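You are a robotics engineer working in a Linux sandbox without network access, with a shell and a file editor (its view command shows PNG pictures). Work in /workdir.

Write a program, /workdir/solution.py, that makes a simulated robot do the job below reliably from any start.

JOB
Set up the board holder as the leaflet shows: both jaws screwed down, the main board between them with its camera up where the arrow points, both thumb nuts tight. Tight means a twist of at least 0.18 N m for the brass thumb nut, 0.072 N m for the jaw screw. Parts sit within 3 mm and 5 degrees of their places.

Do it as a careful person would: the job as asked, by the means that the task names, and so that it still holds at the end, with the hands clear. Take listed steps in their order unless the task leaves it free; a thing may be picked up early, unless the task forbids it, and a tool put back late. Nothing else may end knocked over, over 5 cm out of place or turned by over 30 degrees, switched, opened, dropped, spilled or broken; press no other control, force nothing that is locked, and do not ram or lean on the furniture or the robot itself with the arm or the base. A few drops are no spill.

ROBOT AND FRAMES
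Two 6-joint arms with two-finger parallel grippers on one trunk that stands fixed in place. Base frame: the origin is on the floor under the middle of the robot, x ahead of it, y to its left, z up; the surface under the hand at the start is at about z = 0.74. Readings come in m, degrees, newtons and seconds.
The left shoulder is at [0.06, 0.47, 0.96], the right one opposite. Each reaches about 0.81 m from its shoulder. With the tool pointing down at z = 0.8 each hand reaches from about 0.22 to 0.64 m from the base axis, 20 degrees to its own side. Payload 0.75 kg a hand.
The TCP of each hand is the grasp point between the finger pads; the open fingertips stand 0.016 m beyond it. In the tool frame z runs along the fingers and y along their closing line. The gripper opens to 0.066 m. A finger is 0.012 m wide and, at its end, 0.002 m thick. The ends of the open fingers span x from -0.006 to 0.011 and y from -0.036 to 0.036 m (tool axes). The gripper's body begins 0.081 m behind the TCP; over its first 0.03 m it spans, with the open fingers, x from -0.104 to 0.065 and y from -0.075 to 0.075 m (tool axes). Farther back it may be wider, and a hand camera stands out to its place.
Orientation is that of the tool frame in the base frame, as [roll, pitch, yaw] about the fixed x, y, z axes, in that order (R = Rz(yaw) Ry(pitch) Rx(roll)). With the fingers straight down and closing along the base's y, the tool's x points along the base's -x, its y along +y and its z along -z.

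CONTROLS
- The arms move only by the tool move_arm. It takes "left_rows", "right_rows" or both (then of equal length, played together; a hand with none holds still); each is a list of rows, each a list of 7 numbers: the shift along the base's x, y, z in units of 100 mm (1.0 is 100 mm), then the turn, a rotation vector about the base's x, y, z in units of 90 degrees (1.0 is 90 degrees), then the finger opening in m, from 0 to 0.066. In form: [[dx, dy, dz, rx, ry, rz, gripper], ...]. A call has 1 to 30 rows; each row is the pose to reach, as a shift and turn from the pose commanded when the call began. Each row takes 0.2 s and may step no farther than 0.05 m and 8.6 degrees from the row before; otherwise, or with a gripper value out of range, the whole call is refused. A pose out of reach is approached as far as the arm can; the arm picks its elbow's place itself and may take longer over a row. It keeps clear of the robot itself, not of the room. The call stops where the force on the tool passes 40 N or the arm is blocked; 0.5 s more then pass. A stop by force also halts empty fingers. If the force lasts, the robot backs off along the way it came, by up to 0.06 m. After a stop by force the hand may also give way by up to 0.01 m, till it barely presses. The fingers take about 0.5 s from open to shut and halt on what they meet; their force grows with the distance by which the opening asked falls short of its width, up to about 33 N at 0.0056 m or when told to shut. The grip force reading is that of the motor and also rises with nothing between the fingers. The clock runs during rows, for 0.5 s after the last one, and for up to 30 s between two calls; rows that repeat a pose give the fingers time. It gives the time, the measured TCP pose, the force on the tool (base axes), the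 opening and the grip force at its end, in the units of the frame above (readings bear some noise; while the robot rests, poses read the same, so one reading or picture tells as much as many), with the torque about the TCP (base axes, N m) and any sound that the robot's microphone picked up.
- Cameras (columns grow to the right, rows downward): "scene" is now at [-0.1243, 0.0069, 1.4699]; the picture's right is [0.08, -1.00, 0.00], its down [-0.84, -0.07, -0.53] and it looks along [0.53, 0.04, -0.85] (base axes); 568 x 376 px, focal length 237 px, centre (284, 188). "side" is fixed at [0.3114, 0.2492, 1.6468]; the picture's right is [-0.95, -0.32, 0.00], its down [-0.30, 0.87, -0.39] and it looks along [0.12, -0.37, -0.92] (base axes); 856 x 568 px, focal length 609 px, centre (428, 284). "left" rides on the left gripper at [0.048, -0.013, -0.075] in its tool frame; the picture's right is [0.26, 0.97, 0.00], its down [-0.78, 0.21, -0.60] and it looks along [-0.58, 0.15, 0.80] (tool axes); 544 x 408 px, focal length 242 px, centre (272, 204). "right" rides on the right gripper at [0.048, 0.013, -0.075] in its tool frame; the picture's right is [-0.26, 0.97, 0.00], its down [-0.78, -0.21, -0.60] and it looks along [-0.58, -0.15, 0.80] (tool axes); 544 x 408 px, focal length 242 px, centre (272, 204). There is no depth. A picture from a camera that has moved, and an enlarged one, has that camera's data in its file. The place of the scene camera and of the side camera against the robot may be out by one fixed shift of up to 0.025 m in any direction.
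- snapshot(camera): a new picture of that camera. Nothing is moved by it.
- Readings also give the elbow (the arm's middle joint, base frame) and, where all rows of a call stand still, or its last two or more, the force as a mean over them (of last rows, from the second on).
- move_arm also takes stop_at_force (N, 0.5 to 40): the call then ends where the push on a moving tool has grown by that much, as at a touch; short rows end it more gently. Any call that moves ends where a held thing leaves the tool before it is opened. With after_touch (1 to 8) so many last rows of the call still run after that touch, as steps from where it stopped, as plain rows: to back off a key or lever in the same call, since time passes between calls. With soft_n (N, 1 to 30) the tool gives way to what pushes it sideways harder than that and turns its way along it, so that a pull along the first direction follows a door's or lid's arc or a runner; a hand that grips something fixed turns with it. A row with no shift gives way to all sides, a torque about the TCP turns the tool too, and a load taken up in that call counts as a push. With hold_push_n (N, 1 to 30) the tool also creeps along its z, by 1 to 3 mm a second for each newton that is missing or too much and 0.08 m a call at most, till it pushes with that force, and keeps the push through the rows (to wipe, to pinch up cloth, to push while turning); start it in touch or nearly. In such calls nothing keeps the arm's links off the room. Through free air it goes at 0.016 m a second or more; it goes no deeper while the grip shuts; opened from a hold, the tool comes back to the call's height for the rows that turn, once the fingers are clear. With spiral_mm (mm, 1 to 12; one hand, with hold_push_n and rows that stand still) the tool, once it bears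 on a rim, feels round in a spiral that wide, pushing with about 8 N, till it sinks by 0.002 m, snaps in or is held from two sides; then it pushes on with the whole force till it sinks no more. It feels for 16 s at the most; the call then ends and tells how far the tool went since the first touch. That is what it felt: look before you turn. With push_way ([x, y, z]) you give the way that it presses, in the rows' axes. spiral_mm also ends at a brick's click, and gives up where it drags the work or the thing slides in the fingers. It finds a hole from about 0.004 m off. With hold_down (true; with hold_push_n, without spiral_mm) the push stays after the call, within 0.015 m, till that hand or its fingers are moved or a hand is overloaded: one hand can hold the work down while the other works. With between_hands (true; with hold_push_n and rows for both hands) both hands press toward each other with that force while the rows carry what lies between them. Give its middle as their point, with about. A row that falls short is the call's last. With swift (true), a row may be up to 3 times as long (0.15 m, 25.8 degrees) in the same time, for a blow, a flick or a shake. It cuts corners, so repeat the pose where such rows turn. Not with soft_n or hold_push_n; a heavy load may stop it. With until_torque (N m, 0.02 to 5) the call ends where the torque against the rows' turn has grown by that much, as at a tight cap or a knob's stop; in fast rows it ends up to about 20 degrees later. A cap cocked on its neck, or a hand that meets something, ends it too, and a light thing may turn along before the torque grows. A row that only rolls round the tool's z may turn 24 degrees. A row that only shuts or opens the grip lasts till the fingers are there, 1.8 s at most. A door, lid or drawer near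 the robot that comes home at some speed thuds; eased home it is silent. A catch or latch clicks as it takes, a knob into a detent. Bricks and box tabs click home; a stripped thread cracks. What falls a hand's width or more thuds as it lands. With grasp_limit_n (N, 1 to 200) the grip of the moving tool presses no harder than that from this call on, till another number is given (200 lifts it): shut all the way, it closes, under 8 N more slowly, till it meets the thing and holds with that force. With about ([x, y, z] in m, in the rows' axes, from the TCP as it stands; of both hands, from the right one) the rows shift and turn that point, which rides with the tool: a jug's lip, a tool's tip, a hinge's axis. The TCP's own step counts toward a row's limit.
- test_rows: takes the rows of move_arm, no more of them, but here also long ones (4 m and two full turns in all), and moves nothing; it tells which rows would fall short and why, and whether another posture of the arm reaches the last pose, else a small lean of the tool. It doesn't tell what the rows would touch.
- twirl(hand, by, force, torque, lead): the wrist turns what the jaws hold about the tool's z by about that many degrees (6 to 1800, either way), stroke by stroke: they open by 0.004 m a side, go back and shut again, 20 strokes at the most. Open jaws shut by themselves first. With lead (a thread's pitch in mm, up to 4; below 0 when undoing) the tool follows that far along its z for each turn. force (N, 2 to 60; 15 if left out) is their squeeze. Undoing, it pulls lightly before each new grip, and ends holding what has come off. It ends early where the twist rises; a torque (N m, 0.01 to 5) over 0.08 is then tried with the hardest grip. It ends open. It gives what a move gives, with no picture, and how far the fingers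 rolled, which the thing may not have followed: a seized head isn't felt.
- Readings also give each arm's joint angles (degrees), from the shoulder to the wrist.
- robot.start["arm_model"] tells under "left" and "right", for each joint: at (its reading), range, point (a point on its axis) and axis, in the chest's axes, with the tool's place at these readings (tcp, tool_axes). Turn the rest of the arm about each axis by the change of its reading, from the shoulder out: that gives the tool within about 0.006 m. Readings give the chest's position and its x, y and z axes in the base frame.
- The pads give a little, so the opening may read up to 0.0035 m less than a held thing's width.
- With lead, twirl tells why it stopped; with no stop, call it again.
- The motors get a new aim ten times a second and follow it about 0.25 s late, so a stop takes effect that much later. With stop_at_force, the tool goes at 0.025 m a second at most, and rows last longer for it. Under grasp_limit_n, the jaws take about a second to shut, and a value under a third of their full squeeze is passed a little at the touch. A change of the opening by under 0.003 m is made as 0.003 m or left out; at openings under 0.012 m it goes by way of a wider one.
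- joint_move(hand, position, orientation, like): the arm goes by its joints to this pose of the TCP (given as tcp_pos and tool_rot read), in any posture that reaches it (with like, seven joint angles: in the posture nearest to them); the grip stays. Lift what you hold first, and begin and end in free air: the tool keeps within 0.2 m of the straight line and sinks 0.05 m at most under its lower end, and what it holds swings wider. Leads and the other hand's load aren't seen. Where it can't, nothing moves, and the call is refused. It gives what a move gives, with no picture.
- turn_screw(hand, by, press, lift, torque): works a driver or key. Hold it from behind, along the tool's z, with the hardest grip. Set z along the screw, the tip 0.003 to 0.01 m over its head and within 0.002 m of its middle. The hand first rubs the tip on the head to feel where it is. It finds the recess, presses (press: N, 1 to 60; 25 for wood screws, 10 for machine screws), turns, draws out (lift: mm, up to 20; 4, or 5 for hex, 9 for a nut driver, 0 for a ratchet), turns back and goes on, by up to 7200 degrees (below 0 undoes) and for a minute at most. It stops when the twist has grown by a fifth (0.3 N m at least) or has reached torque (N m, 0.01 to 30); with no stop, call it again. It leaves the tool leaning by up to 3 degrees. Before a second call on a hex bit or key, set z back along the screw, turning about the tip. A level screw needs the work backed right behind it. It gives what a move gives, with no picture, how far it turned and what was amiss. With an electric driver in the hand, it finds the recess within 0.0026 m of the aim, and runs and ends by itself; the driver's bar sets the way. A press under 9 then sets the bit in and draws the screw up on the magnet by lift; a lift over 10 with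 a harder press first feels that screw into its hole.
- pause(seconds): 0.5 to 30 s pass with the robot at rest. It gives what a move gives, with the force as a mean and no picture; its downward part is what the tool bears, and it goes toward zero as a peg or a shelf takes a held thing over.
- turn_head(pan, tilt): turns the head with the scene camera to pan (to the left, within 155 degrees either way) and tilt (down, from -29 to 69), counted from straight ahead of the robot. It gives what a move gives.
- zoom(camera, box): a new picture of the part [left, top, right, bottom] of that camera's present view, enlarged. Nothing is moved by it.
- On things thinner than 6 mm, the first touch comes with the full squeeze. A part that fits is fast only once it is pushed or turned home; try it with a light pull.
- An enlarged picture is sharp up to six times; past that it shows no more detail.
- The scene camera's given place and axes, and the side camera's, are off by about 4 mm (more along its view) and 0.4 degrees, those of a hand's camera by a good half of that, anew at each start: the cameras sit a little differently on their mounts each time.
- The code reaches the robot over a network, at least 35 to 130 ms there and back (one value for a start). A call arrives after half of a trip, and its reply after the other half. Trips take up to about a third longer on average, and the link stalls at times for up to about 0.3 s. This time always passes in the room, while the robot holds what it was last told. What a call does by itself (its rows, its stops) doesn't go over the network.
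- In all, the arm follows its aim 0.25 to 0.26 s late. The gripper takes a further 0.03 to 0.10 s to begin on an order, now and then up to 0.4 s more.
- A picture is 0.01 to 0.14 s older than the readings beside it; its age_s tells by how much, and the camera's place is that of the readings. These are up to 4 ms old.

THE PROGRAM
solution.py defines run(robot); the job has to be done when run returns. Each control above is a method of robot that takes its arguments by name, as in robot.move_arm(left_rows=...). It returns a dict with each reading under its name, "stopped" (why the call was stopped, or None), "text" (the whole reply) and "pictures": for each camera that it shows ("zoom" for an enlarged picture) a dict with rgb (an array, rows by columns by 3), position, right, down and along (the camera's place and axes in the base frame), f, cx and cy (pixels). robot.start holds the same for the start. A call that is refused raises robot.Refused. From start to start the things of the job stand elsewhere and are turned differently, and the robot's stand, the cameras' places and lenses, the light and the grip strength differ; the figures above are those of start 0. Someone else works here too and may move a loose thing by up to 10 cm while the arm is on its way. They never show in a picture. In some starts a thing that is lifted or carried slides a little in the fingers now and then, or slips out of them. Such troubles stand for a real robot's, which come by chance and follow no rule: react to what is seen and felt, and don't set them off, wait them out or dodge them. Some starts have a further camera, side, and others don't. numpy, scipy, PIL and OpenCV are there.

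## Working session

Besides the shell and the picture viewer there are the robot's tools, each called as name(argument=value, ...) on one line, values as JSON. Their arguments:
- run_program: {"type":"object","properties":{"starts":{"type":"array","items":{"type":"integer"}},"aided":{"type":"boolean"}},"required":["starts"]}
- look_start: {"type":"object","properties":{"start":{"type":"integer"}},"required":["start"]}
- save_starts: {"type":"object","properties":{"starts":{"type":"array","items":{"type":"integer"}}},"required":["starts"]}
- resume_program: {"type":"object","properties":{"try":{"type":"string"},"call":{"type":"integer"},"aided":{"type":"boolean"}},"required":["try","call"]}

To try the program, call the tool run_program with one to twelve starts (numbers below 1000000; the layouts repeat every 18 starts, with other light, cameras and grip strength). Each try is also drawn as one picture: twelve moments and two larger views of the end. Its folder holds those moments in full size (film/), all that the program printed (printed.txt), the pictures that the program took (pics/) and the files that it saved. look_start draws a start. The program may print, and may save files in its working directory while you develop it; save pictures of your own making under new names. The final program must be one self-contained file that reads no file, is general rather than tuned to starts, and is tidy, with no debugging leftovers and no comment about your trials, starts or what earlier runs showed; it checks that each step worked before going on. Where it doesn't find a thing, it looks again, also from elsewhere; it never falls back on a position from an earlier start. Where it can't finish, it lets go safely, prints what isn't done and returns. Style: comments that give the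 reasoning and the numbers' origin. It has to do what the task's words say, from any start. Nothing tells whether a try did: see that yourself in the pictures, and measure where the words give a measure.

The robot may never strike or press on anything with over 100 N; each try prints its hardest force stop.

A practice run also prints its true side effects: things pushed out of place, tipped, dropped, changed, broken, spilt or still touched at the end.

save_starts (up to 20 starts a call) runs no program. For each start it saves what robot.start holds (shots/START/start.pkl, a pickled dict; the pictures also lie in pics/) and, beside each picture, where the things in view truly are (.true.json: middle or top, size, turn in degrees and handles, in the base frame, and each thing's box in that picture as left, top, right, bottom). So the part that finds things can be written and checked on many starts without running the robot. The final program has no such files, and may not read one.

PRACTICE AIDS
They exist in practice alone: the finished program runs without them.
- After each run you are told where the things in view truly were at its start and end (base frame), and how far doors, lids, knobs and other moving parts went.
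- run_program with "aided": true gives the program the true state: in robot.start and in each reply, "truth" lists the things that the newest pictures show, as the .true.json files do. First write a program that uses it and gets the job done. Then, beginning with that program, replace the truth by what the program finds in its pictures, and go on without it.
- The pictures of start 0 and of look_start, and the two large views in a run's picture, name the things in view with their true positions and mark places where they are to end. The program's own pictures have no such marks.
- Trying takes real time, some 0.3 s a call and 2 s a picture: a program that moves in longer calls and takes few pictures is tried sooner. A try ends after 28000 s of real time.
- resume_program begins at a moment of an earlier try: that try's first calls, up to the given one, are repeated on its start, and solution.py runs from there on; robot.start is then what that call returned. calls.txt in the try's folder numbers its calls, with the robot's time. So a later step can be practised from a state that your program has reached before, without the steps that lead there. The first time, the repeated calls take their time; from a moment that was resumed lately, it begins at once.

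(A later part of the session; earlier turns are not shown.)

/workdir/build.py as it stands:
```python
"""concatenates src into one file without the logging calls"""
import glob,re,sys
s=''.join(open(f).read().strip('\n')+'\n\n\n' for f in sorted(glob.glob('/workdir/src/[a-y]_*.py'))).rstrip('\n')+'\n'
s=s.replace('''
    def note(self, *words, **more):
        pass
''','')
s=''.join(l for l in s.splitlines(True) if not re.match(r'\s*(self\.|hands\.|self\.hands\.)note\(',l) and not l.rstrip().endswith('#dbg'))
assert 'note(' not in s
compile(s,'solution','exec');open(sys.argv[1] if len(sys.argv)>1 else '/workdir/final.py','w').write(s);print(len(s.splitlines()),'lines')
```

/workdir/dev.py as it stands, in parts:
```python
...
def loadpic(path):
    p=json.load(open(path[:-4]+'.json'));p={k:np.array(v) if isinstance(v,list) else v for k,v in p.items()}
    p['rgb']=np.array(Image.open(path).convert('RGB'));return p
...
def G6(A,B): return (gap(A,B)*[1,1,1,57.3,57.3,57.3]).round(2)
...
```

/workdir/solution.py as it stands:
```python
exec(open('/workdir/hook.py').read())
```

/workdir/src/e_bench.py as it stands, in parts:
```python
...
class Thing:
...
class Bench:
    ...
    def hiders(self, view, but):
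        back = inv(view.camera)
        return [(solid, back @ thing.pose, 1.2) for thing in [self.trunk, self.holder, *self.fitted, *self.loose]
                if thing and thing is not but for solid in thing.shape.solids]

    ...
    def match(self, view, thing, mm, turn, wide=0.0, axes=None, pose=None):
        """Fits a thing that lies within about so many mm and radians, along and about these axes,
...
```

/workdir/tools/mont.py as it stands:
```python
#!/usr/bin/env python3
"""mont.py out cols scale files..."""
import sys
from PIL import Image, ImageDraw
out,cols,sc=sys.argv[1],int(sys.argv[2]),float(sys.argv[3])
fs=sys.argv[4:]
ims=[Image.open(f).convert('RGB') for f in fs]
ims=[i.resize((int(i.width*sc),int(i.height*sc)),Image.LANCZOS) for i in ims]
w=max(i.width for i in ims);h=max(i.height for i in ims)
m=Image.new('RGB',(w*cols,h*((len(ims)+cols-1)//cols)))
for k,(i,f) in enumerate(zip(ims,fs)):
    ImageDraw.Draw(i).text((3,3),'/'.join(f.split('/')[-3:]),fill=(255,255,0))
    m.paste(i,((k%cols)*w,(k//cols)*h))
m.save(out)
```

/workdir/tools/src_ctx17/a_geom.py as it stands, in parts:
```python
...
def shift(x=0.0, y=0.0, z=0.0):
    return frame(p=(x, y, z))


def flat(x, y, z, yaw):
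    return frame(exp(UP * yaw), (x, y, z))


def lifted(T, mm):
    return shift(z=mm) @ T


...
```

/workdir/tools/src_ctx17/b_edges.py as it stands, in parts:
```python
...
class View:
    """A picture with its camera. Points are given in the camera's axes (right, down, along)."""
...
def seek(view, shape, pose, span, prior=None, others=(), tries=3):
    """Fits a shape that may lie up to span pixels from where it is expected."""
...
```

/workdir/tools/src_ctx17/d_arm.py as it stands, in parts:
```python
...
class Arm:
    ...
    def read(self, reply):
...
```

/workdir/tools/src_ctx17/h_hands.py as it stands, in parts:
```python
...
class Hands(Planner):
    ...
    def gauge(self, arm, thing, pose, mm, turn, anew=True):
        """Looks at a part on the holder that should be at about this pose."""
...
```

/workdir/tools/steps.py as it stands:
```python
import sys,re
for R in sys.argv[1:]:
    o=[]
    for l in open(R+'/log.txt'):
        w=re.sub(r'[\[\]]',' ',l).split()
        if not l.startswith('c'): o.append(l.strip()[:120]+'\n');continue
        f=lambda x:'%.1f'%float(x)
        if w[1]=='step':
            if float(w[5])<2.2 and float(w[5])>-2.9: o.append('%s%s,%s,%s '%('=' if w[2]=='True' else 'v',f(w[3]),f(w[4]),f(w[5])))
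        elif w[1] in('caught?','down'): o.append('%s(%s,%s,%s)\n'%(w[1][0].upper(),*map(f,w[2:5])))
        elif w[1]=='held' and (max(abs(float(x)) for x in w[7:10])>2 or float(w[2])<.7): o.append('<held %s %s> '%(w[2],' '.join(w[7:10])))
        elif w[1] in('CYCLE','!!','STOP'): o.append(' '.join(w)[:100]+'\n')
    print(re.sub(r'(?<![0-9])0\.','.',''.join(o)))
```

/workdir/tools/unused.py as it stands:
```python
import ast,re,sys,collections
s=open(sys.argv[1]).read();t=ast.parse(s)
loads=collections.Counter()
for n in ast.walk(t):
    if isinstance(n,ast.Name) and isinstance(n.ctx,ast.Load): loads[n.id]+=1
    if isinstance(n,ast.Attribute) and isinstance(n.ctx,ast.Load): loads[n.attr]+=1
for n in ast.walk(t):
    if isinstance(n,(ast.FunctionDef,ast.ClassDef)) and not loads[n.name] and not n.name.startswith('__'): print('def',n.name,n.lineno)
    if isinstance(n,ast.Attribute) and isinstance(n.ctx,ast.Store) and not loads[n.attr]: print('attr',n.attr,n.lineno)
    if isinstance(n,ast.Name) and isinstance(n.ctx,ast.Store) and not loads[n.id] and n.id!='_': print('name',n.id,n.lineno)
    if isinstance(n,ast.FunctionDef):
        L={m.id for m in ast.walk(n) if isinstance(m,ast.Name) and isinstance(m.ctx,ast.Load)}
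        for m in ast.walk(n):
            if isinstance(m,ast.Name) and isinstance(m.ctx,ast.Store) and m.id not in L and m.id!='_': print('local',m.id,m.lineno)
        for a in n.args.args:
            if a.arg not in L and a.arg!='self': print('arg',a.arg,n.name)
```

View /tmp/a.png

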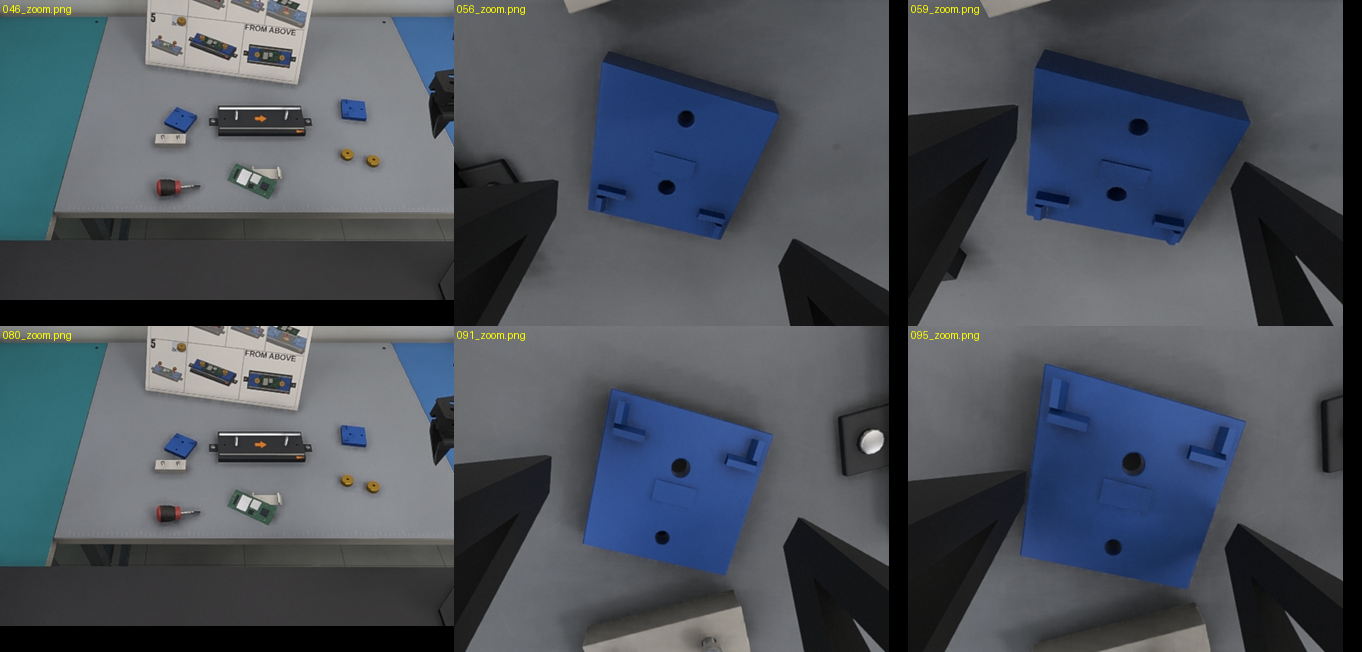

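```bash
cd /workdir && python build.py solution.py && awk 'length>120' solution.py; python tools/unused.py solution.py; grep -n "note\|#dbg\|open(" solution.py; rm -rf tools/src_ctx17; cp -r src tools/src_ctx17; diff /tmp/solution_145.py solution.py; ls steps.py probe.py steps.txt 2>&1 | head -3
```

```text
2399 lines
413a414
> TRUNK_EDGE = 182.0, 0.0, 825.0   # the middle of the upper front edge of the robot's trunk, as the cameras see it
516c517
<     """The robot's own slab, which overhangs the bench. The cameras put its front at 182, give or take 4."""
---
>     """The robot's own slab, which overhangs the bench, about its upper front edge; with some room to spare."""
518c519
<     s.solids.append(Solid(corners((100, 186), (-560, 560), (TABLE, 850))))
---
>     s.solids.append(Solid(corners((-82, 2), (-560, 560), (TABLE - TRUNK_EDGE[2], 25))))
828,830d828
< TRUNK = Thing(trunk_shape(), np.eye(4))
< 
< 
847c845
<         self.robot, self.holder = robot, None
---
>         self.robot, self.holder, self.trunk = robot, None, Thing(trunk_shape(), shift(*TRUNK_EDGE))
864c862
<         return [thing for thing in self.things + [TRUNK] if thing is not but]
---
>         return [thing for thing in self.things + [self.trunk] if thing is not but]
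898c896
<         return [(solid, back @ thing.pose, 1.2) for thing in [TRUNK, self.holder, *self.fitted, *self.loose]
---
>         return [(solid, back @ thing.pose, 1.2) for thing in [self.trunk, self.holder, *self.fitted, *self.loose]
1086a1085,1094
>     def find_trunk(self, view):
>         """That frame can be 20 mm off the robot's, which matters to a part that lies close to the trunk.
>         Where the mat reaches that far, the trunk's edge stands out against it."""
>         edge, guess = Shape(), inv(view.camera) @ self.trunk.pose
>         edge.line((0, -250, 0), (0, 250, 0), (1, 0, 0), DARK, n=60)
>         prior = guess, spread((20, 0.1, 0.1), (0.001, 0.001, 0.007), guess[:3, :3])
>         seen = fit(view, edge, guess, reaches(view, 30, guess[2, 3]), prior)
>         if seen.share > 0.6 and norm(gap(seen.pose, guess)[:3]) < 25:
>             self.trunk.pose = view.camera @ seen.pose
> 
1248c1256
<             if chart.red[cells].any() and thick[cells].any():
---
>             if wanted is not DRIVER and chart.red[cells].any() and thick[cells].any():
2162a2171
>                 self.find_trunk(chart.view)
2212c2221,2224
<             chart = Chart(self.picture(arm))
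---
>             try:
>                 chart = Chart(self.picture(arm))
>             except Trouble:   # too little of the mat shows from here
>                 return
ls: cannot access 'steps.py': No such file or directory
ls: cannot access 'probe.py': No such file or directory
ls: cannot access 'steps.txt': No such file or directory
```

run_program(starts=[168,171,174,180,181,218])

```text
start 168: the program ran to its end; ended at 4112 s after 3303 calls; force stops 1, the hardest at 40 N; side effects: none; picture: runs/149_start168/film.png
truly, at the start (base frame, m): blue holder jaw middle [0.444, 0.269, 0.748], turned -177.0 degrees; blue holder jaw middle [0.459, -0.175, 0.748], turned -16.0 degrees; green main board middle [0.316, 0.036, 0.748], turned -94.0 degrees; jaw screw middle [0.37, 0.255, 0.755], turned -90.0 degrees; jaw screw middle [0.37, 0.219, 0.755], turned -90.0 degrees; brass thumb nut middle [0.274, -0.116, 0.746], turned -11.0 degrees; brass thumb nut middle [0.273, -0.166, 0.746], turned -116.0 degrees; stubby screwdriver middle [0.305, 0.262, 0.756], turned -90.0 degrees; leaflet middle [0.706, 0.036, 0.873], turned -102.0 degrees
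truly, at the end (base frame, m): blue holder jaw middle [0.435, 0.092, 0.762], turned 90.0 degrees; blue holder jaw middle [0.435, -0.046, 0.762], turned -89.0 degrees; green main board middle [0.435, 0.023, 0.768], turned -90.0 degrees; jaw screw middle [0.435, -0.066, 0.759], turned -4.0 degrees; jaw screw middle [0.435, 0.11, 0.759], turned -8.0 degrees; brass thumb nut middle [0.435, 0.082, 0.773], turned -7.0 degrees; brass thumb nut middle [0.435, -0.038, 0.773], turned 52.0 degrees; stubby screwdriver middle [0.305, 0.266, 0.756], turned -93.0 degrees; yellow screwdriver middle [0.317, -0.685, 0.81], turned 137.0 degrees
The turning of the screw: it doesn't run down its thread.
The turning of the screw: it doesn't run down its thread.
The turning of the screw: the right arm was stopped: stopped in row 21 (right hand): the force on the tool passed its limit at 40 N (the readings are from after the stop); the commanded pose is now the measured one.
A screw is tight, at 0.39 N m.
A screw is tight, at 0.36 N m.
The driver's return: it slipped out of the fingers.
A thumb nut is tight, at 0.35 N m.
The thumb nut: it slipped out of the fingers.
A thumb nut is tight, at 0.40 N m.
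The turning of the thumb nut: it is stuck short of its seat.
The turning of the thumb nut: the right arm was stopped: stopped in row 1 (right hand): the held thing left the tool; the commanded pose is now the measured one.
A thumb nut is tight, at 0.35 N m.
The turning of the thumb nut: it is stuck short of its seat.
A thumb nut is tight, at 0.34 N m.

start 171: the program ran to its end; ended at 2364 s after 1739 calls; force stops 0; side effects: none; picture: runs/149_start171/film.png
truly, at the start (base frame, m): blue holder jaw middle [0.476, 0.139, 0.748], turned -98.0 degrees; blue holder jaw middle [0.39, -0.258, 0.748], turned -4.0 degrees; green main board middle [0.266, 0.039, 0.742], turned -93.0 degrees; jaw screw middle [0.32, 0.155, 0.755], turned -90.0 degrees; jaw screw middle [0.32, 0.119, 0.755], turned -90.0 degrees; brass thumb nut middle [0.235, -0.176, 0.746], turned -57.0 degrees; brass thumb nut middle [0.239, -0.251, 0.746], turned -27.0 degrees; stubby screwdriver middle [0.227, 0.18, 0.756], turned -79.0 degrees; leaflet middle [0.614, -0.174, 0.873], turned -93.0 degrees
truly, at the end (base frame, m): blue holder jaw middle [0.385, -0.008, 0.762], turned 91.0 degrees; blue holder jaw middle [0.385, -0.147, 0.762], turned -90.0 degrees; green main board middle [0.385, -0.077, 0.768], turned -90.0 degrees; jaw screw middle [0.385, 0.01, 0.759], turned 175.0 degrees; jaw screw middle [0.385, -0.166, 0.759], turned 91.0 degrees; brass thumb nut middle [0.385, -0.018, 0.773], turned 108.0 degrees; brass thumb nut middle [0.385, -0.138, 0.773], turned 46.0 degrees; stubby screwdriver middle [0.221, 0.177, 0.756], turned -76.0 degrees; leaflet middle [0.614, -0.174, 0.873], turned -93.0 degrees; yellow screwdriver middle [0.267, -0.785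, 0.81], turned 137.0 degrees
A screw is tight, at 0.35 N m.
A screw is tight, at 0.37 N m.
A thumb nut is tight, at 0.42 N m.
The thumb nut: it slipped out of the fingers.
A thumb nut is tight, at 0.37 N m.

start 174: the program ran to its end; ended at 2330 s after 1936 calls; force stops 0; side effects: none; picture: runs/149_start174/film.png
truly, at the start (base frame, m): blue holder jaw middle [0.602, 0.032, 0.748], turned 60.0 degrees; blue holder jaw middle [0.588, -0.264, 0.748], turned 55.0 degrees; green main board middle [0.353, -0.037, 0.75], turned -89.0 degrees; jaw screw middle [0.42, 0.155, 0.755], turned -90.0 degrees; jaw screw middle [0.42, 0.119, 0.755], turned -90.0 degrees; brass thumb nut middle [0.312, -0.225, 0.746], turned -120.0 degrees; brass thumb nut middle [0.465, -0.354, 0.746], turned -108.0 degrees; stubby screwdriver middle [0.318, 0.113, 0.756], turned -69.0 degrees
truly, at the end (base frame, m): blue holder jaw middle [0.485, -0.008, 0.762], turned 90.0 degrees; blue holder jaw middle [0.485, -0.147, 0.762], turned -90.0 degrees; green main board middle [0.485, -0.078, 0.768], turned -90.0 degrees; jaw screw middle [0.485, -0.166, 0.759], turned -60.0 degrees; brass thumb nut middle [0.485, -0.018, 0.773], turned -1.0 degrees; brass thumb nut middle [0.485, -0.138, 0.773], turned -98.0 degrees; stubby screwdriver middle [0.317, 0.112, 0.756], turned -69.0 degrees; yellow screwdriver middle [0.367, -0.785, 0.81], turned 137.0 degrees
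The jaw: it isn't where it was.
A screw is tight, at 0.37 N m.
A screw is tight, at 0.49 N m.
The thumb nut: it isn't where it was.
A thumb nut is tight, at 0.36 N m.
A thumb nut is tight, at 0.43 N m.

start 180: the program ran to its end; ended at 2404 s after 1900 calls; force stops 0; side effects: none; picture: runs/149_start180/film.png
truly, at the start (base frame, m): blue holder jaw middle [0.502, 0.169, 0.748], turned 127.0 degrees; blue holder jaw middle [0.485, -0.205, 0.748], turned 13.0 degrees; green main board middle [0.334, 0.076, 0.742], turned -103.0 degrees; jaw screw middle [0.42, 0.205, 0.755], turned -90.0 degrees; jaw screw middle [0.42, 0.169, 0.755], turned -90.0 degrees; brass thumb nut middle [0.412, -0.186, 0.746], turned -58.0 degrees; brass thumb nut middle [0.444, -0.313, 0.746], turned 1.0 degrees; stubby screwdriver middle [0.328, 0.217, 0.756], turned -102.0 degrees
truly, at the end (base frame, m): blue holder jaw middle [0.485, 0.042, 0.762], turned 90.0 degrees; blue holder jaw middle [0.485, -0.097, 0.762], turned -90.0 degrees; green main board middle [0.485, -0.028, 0.768], turned -89.0 degrees; jaw screw middle [0.485, 0.06, 0.759], turned -4.0 degrees; jaw screw middle [0.485, -0.116, 0.759], turned 44.0 degrees; brass thumb nut middle [0.485, 0.032, 0.773], turned 142.0 degrees; brass thumb nut middle [0.485, -0.088, 0.773], turned -154.0 degrees; stubby screwdriver middle [0.325, 0.22, 0.756], turned -102.0 degrees; yellow screwdriver middle [0.367, -0.735, 0.81], turned 137.0 degrees
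A screw is tight, at 0.32 N m.
A screw is tight, at 0.36 N m.
A thumb nut is tight, at 0.38 N m.
A thumb nut is tight, at 0.40 N m.

start 181: the program ran to its end; ended at 2394 s after 1790 calls; force stops 0; side effects: none; picture: runs/149_start181/film.png
truly, at the start (base frame, m): blue holder jaw middle [0.384, 0.107, 0.748], turned 154.0 degrees; blue holder jaw middle [0.445, -0.313, 0.748], turned 163.0 degrees; green main board middle [0.235, -0.072, 0.753], turned -100.0 degrees; jaw screw middle [0.32, 0.155, 0.755], turned -90.0 degrees; jaw screw middle [0.32, 0.119, 0.755], turned -90.0 degrees; brass thumb nut middle [0.291, -0.212, 0.746], turned -53.0 degrees; brass thumb nut middle [0.311, -0.34, 0.746], turned -107.0 degrees; stubby screwdriver middle [0.243, 0.171, 0.756], turned -58.0 degrees; leaflet middle [0.604, -0.029, 0.873], turned -99.0 degrees
truly, at the end (base frame, m): blue holder jaw middle [0.385, -0.008, 0.762], turned 90.0 degrees; blue holder jaw middle [0.385, -0.147, 0.762], turned -90.0 degrees; green main board middle [0.385, -0.078, 0.768], turned -91.0 degrees; jaw screw middle [0.385, 0.01, 0.759], turned 32.0 degrees; jaw screw middle [0.385, -0.166, 0.759], turned 86.0 degrees; brass thumb nut middle [0.385, -0.018, 0.773], turned -47.0 degrees; brass thumb nut middle [0.385, -0.138, 0.773], turned -111.0 degrees; stubby screwdriver middle [0.241, 0.172, 0.756], turned -56.0 degrees; yellow screwdriver middle [0.267, -0.785, 0.81], turned 137.0 degrees; key row one to three middle [0.385, 0.772, 0.754], turned -90.0 degrees
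A screw is tight, at 0.41 N m.
A screw is tight, at 0.33 N m.
A thumb nut is tight, at 0.36 N m.
A thumb nut is tight, at 0.42 N m.

start 218: the program ran to its end; ended at 2204 s after 1736 calls; force stops 0; side effects: none; picture: runs/149_start218/film.png
truly, at the start (base frame, m): blue holder jaw middle [0.437, 0.116, 0.748], turned -167.0 degrees; blue holder jaw middle [0.426, -0.259, 0.748], turned -33.0 degrees; green main board middle [0.287, 0.013, 0.742], turned -123.0 degrees; jaw screw middle [0.32, 0.155, 0.755], turned -90.0 degrees; jaw screw middle [0.32, 0.119, 0.755], turned -90.0 degrees; brass thumb nut middle [0.303, -0.218, 0.746], turned -80.0 degrees; brass thumb nut middle [0.272, -0.362, 0.746], turned -66.0 degrees; stubby screwdriver middle [0.217, 0.159, 0.756], turned -83.0 degrees
truly, at the end (base frame, m): blue holder jaw middle [0.385, -0.009, 0.762], turned 90.0 degrees; blue holder jaw middle [0.385, -0.147, 0.762], turned -90.0 degrees; green main board middle [0.385, -0.078, 0.768], turned -90.0 degrees; jaw screw middle [0.385, 0.01, 0.759], turned 40.0 degrees; jaw screw middle [0.385, -0.166, 0.759], turned 33.0 degrees; brass thumb nut middle [0.385, -0.018, 0.773], turned 33.0 degrees; brass thumb nut middle [0.385, -0.138, 0.773], turned -78.0 degrees; stubby screwdriver middle [0.215, 0.157, 0.756], turned -82.0 degrees; yellow screwdriver middle [0.267, -0.785, 0.81], turned 137.0 degrees
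The jaw: it isn't where it was.
The driver's work: it slipped out of the fingers.
A screw is tight, at 0.40 N m.
A screw is tight, at 0.31 N m.
A thumb nut is tight, at 0.37 N m.
A thumb nut is tight, at 0.34 N m.
```

```bash
cd /workdir; grep -n "turn_head" runs/149_start168/calls.txt | awk '{print $1,$2}' | cut -d: -f2 | tr '\n' ';'; echo; ls runs/149_start168/pics | grep png | sort -n | awk -F_ '$1+0>2300' | grep -v "_right\|_left" | tr '\n' ' ' | sed 's/.png//g'; echo;  ls runs/149_start174/pics | grep png | sort -n | tail -4; ls runs/149_start174/film | tail -4
```

```text
3 7.7;7 12.1;37 53.5;106 114.3;172 173.4;1324 1775.0;1571 2124.2;1622 2190.2;1821 2440.1;1849 2473.4;1894 2522.6;1903 2528.5;1983 2592.9;2325 3020.4;2355 3048.3;
2395_zoom 2398_scene 2399_zoom 2400_zoom 2401_zoom 2402_zoom 2405_zoom 2407_zoom 2428_scene 2429_zoom 2430_zoom 2431_zoom 2432_zoom 2435_zoom 2437_zoom 2448_zoom 2454_zoom 2457_zoom 2473_zoom 2479_zoom 2482_zoom 2488_zoom 2492_zoom 2503_zoom 2508_zoom 2520_zoom 2526_zoom 2534_zoom 2545_zoom 2550_zoom 2555_zoom 2571_zoom 2585_zoom 2609_zoom 2630_zoom 2645_zoom 2663_zoom 2690_zoom 2705_zoom 2722_zoom 2947_zoom 2953_zoom 2958_zoom 3013_zoom 3018_zoom 3028_zoom 3274_zoom 3280_zoom 3285_zoom 3379_zoom 
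1888_right.png
1889_zoom.png
2001_right.png
2002_zoom.png
08_1515s.png
09_1771s.png
10_2086s.png
11_2330s.png
```

```bash
cd /workdir/runs/149_start168/pics && rm -f /tmp/a.png; python /workdir/tools/mont.py /tmp/a.png 4 0.62 2555_zoom.png 2690_zoom.png 2705_zoom.png 2722_zoom.png 2947_zoom.png 2953_zoom.png 2958_zoom.png 3013_zoom.png 3274_zoom.png 3280_zoom.png 3285_zoom.png 3379_zoom.png 2399_zoom.png ../../149_start174/pics/2001_right.png ../../149_start174/pics/2002_zoom.png ../../149_start174/pics/$(ls ../../149_start174/pics | grep scene.png | sort -n | tail -1 | awk -F_ '{print $1+1"_zoom.png"}')
```

```text
(no output)
```

View /tmp/a.png

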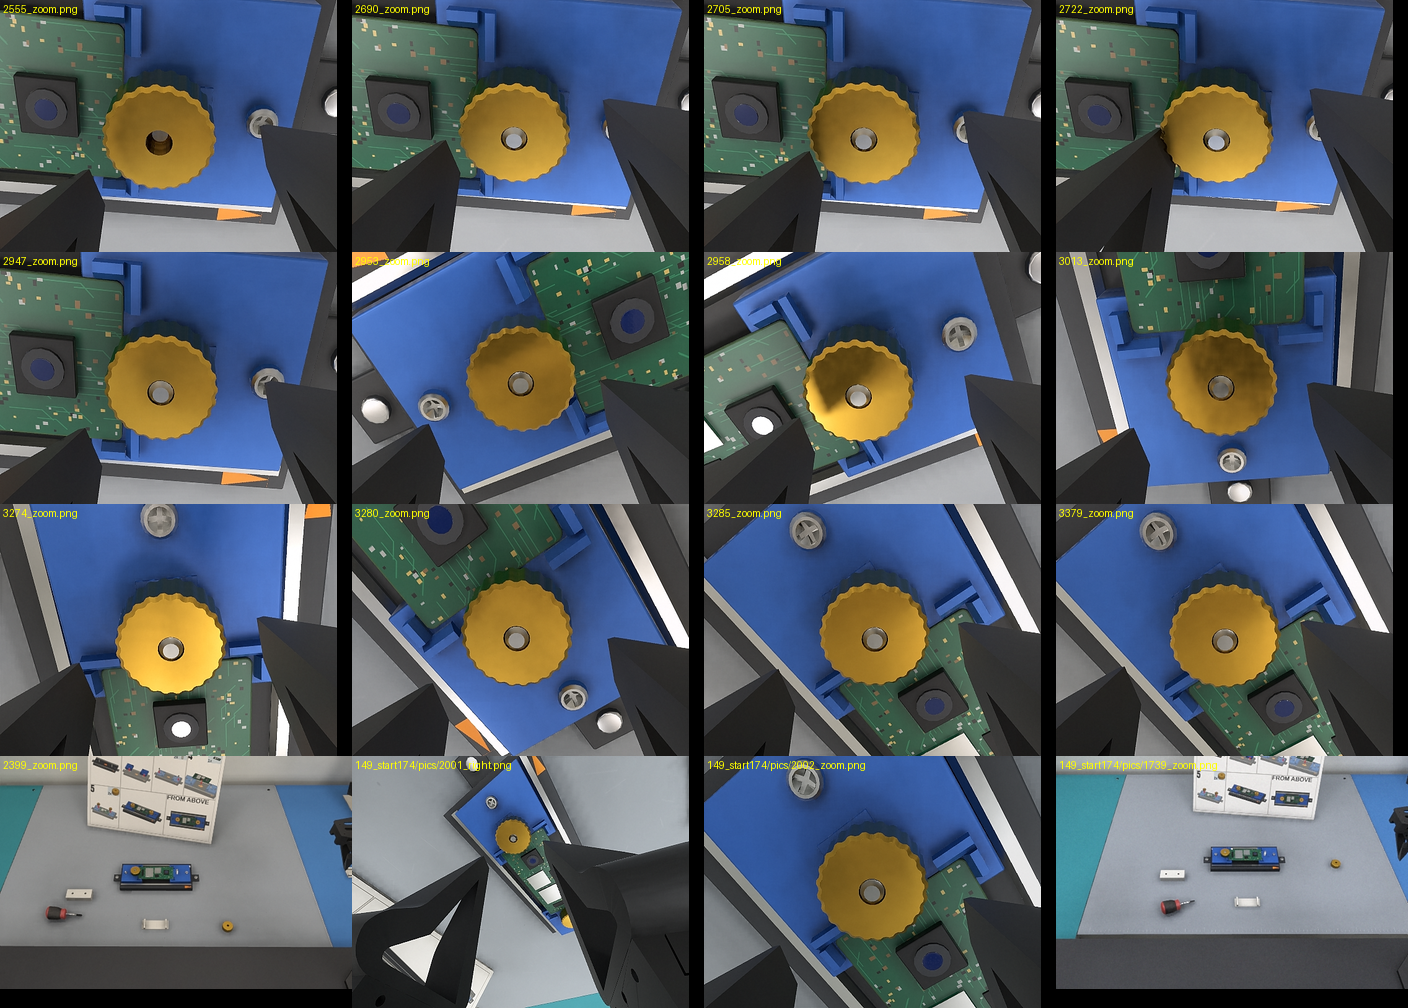

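```bash
cd /workdir && cat > /tmp/nut168.py <<'EOF'
exec(open('/workdir/dev.py').read())
class B(Hands):
    def __init__(s): s.holder=None;s.fitted=[];s.loose=[];s.clutter=[];s.doubts=[];s.trunk=None
    def picture(s,*a): return s.v
def go(run,xy,zs,shape,x,z0):
    P='/workdir/runs/%s/pics/'%run;H=flat(*xy,TABLE,-np.pi/2)
    b=B();b.holder=Thing(HOLDER,H);b.fitted=[Thing(JAW,H@flat(e*JAW_X,0,PLATE,np.pi*(e<0))) for e in (1,-1)]
    if shape is NUT: b.fitted+=[Thing(BOARD,H@shift(z=DECK)),Thing(NUT,H@shift(-x,0,DECK)),Thing(NUT,H@shift(x,0,DECK))]
    for z in zs:
        a=[f for f in glob.glob(P+'%03d_*.png'%(z-1)) if 'zoom' not in f]
        if not a: continue
        v=View(loadpic(a[0]));w=View(loadpic(P+'%03d_zoom.png'%z));side=a[0].split('_')[-1][:-4]
        best=max((seek(v,HOLDER,inv(v.told)@shift(dx,0,dz)@H,50,None,b.hiders(v,b.holder)) for dx in (-10,10) for dz in (-8,8)),key=lambda s:s.count)
        w.told=H@inv(best.pose);b.v=w
        t=b.fitted[-1] if shape is NUT else Thing(shape,None);t.pose=due=H@shift(x,0,z0)
        s=b.gauge(None,t,lifted(due,1),(.5,.5,2),.03,False)
        j=b.match(w,b.fitted[0 if x>0 else 1],(.7,.7,2),(*LEVEL,.02))
        print(z,side,'holder %.2f %d'%(best.share,best.count),'part %.2f'%s.share,G6(s.place,due)[:5],'jaw %.2f'%j.share,G6(j.place,b.fitted[0 if x>0 else 1].pose)[:3],'over jaw %.2f'%(s.place[2,3]-due[2,3]-j.place[2,3]+TABLE+PLATE),flush=True)
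if __name__=='__main__':
    go('149_start168',(435,22),[2663,2690,2705,2722,2947,2953,2958,3013,3018,3028,3274,3280,3285,3379],NUT,60,DECK+.4)
    go('149_start174',(485,-78),[2002],NUT,60,DECK+.4)
EOF
python /tmp/nut168.py
```

```text
2663 right holder 0.83 199 part 0.82 [-0.05  0.49  2.31  0.11  0.67] jaw 0.62 [-0.18  0.78 -0.2 ] over jaw 2.51
2690 right holder 0.85 202 part 0.92 [-0.2   0.42 -0.15  0.53 -4.32] jaw 0.66 [-0.09  0.63 -0.11] over jaw -0.04
2705 right holder 0.88 198 part 0.90 [ 0.29  0.13  0.36 -0.35 -4.27] jaw 0.65 [ 0.02  0.7  -0.2 ] over jaw 0.56
2722 right holder 0.82 173 part 0.81 [-0.32  0.7   0.66 -0.42  0.98] jaw 0.60 [-0.1   1.11  0.35] over jaw 0.30
2947 right holder 0.89 230 part 0.76 [ 0.63  0.21  1.35  0.01 -3.95] jaw 0.72 [-0.25  0.6  -0.4 ] over jaw 1.74
2953 right holder 0.89 179 part 0.86 [-0.3   0.19  0.29  0.56  3.09] jaw 0.69 [ 0.83 -0.11 -2.1 ] over jaw 2.38
2958 right holder 0.73 208 part 0.87 [ 0.51 -0.15  0.24 -2.31 -3.19] jaw 0.70 [ 0.    0.54 -0.49] over jaw 0.73
3013 right holder 0.75 120 part 0.93 [ 0.16  0.16  0.51 -0.81  0.42] jaw 0.52 [0.96 1.38 1.57] over jaw -1.06
3018 right holder 0.79 230 part 0.94 [-0.03 -0.44 -0.27 -4.17 -0.12] jaw 0.56 [-0.36 -0.59  1.66] over jaw -1.93
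3028 right holder 0.76 216 part 0.90 [-0.06 -0.36  0.06 -3.91  0.46] jaw 0.58 [-0.51 -0.45  0.94] over jaw -0.88
3274 right holder 0.80 236 part 0.84 [-0.21 -0.38  0.21 -4.09  0.68] jaw 0.58 [-0.51 -0.48  1.9 ] over jaw -1.69
3280 right holder 0.92 155 part 0.85 [ 0.31  0.42  1.23 -0.28  0.21] jaw 0.72 [-0.46  0.08 -1.  ] over jaw 2.23
3285 right holder 0.73 215 part 0.93 [-0.36  0.2  -0.04 -0.19 -0.62] jaw 0.75 [-0.15  1.07 -0.82] over jaw 0.78
3379 right holder 0.73 215 part 0.85 [-0.36 -0.13  0.13 -2.98  2.69] jaw 0.63 [-1.84 -1.27  3.15] over jaw -3.02
2002 right holder 0.75 190 part 0.81 [-0.13 -0.11  0.91  0.64 -0.89] jaw 0.53 [-2.08 -0.2   4.15] over jaw -3.24
```

```bash
cd /workdir/runs/149_start168/pics && L=$(ls | grep zoom.png | sort -n | awk -F_ '$1+0>215 && $1+0<1345'); echo $L | sed 's/_zoom.png//g'; rm -f /tmp/a.png; python /workdir/tools/mont.py /tmp/a.png 6 0.42 $(echo $L | tr ' ' '\n' | head -42)
```

```text
224 230 233 248 252 261 282 288 293 324 350 373 402 433 465 501 544 577 609 640 670 701 729 736 741 789 805 844 888 931 974 1051 1114 1185 1192 1198 1223 1244 1271 1288 1302 1307 1322
```

View /tmp/a.png

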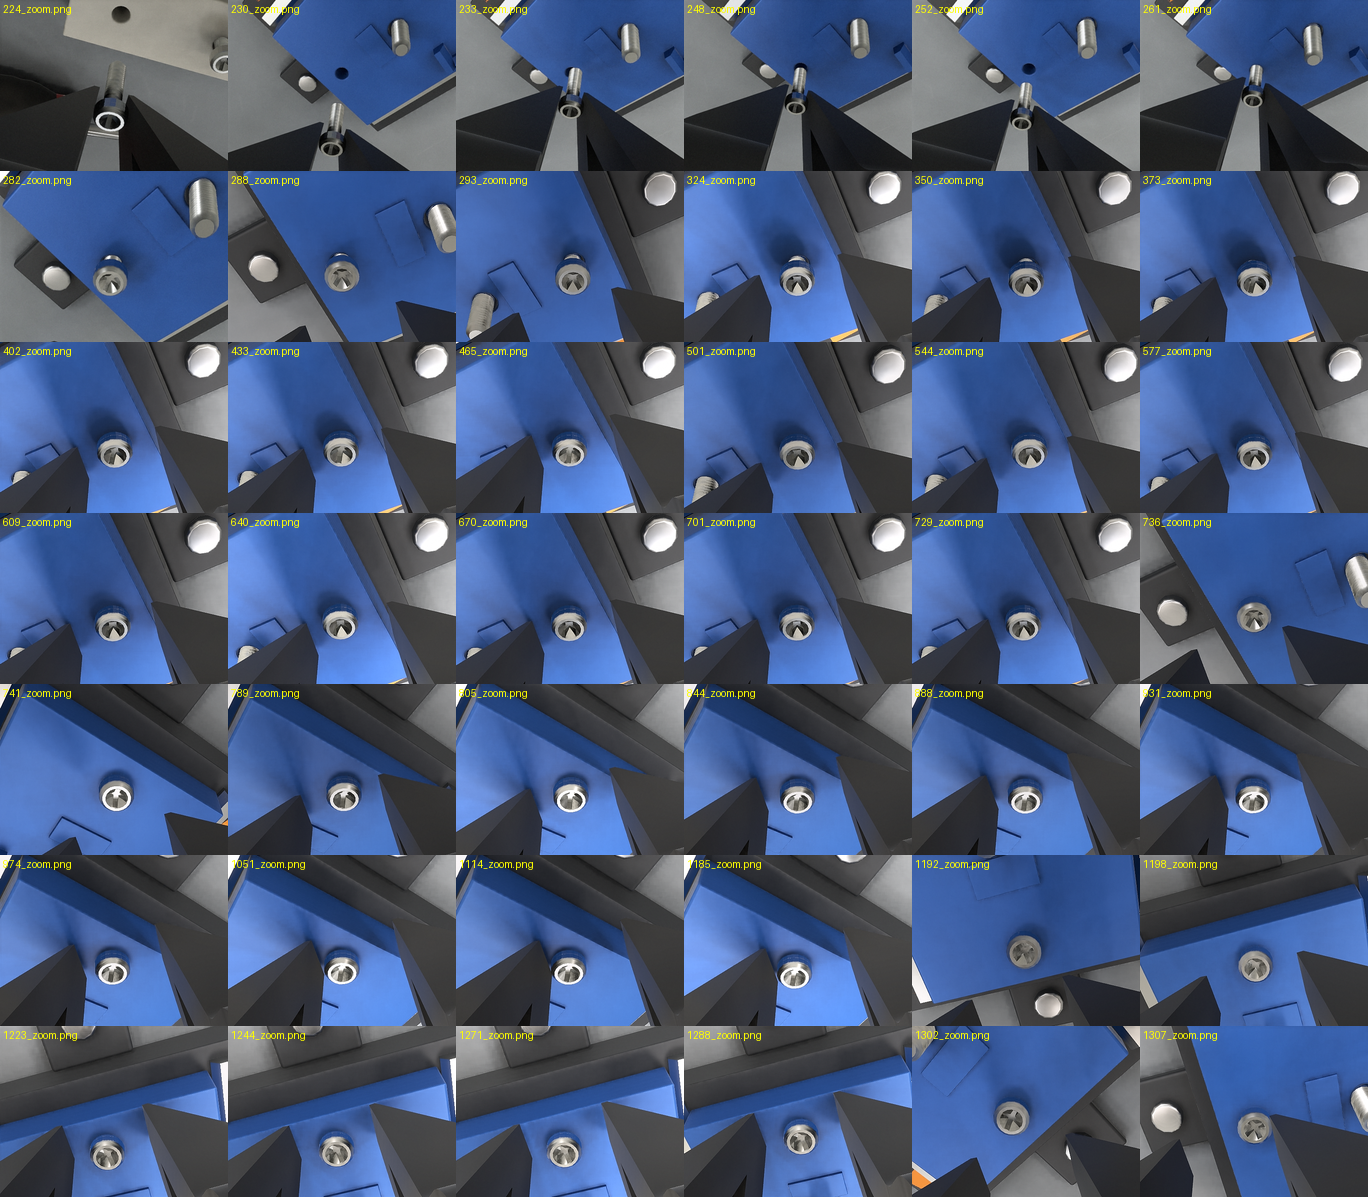

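```bash
cd /workdir && wc -l solution.py && cmp solution.py runs/149_start168/solution.py && echo same && ls; df -h /workdir | tail -1
```

```text
2399 solution.py
same
__pycache__
build.py
cycles_all.txt
dev.py
final.py
hook.py
pics
queue.txt
resume.txt
runs
shots
side.txt
solution.py
src
start0
tools
xl.py
/dev/vda        252G   41G   41G  50% /
```

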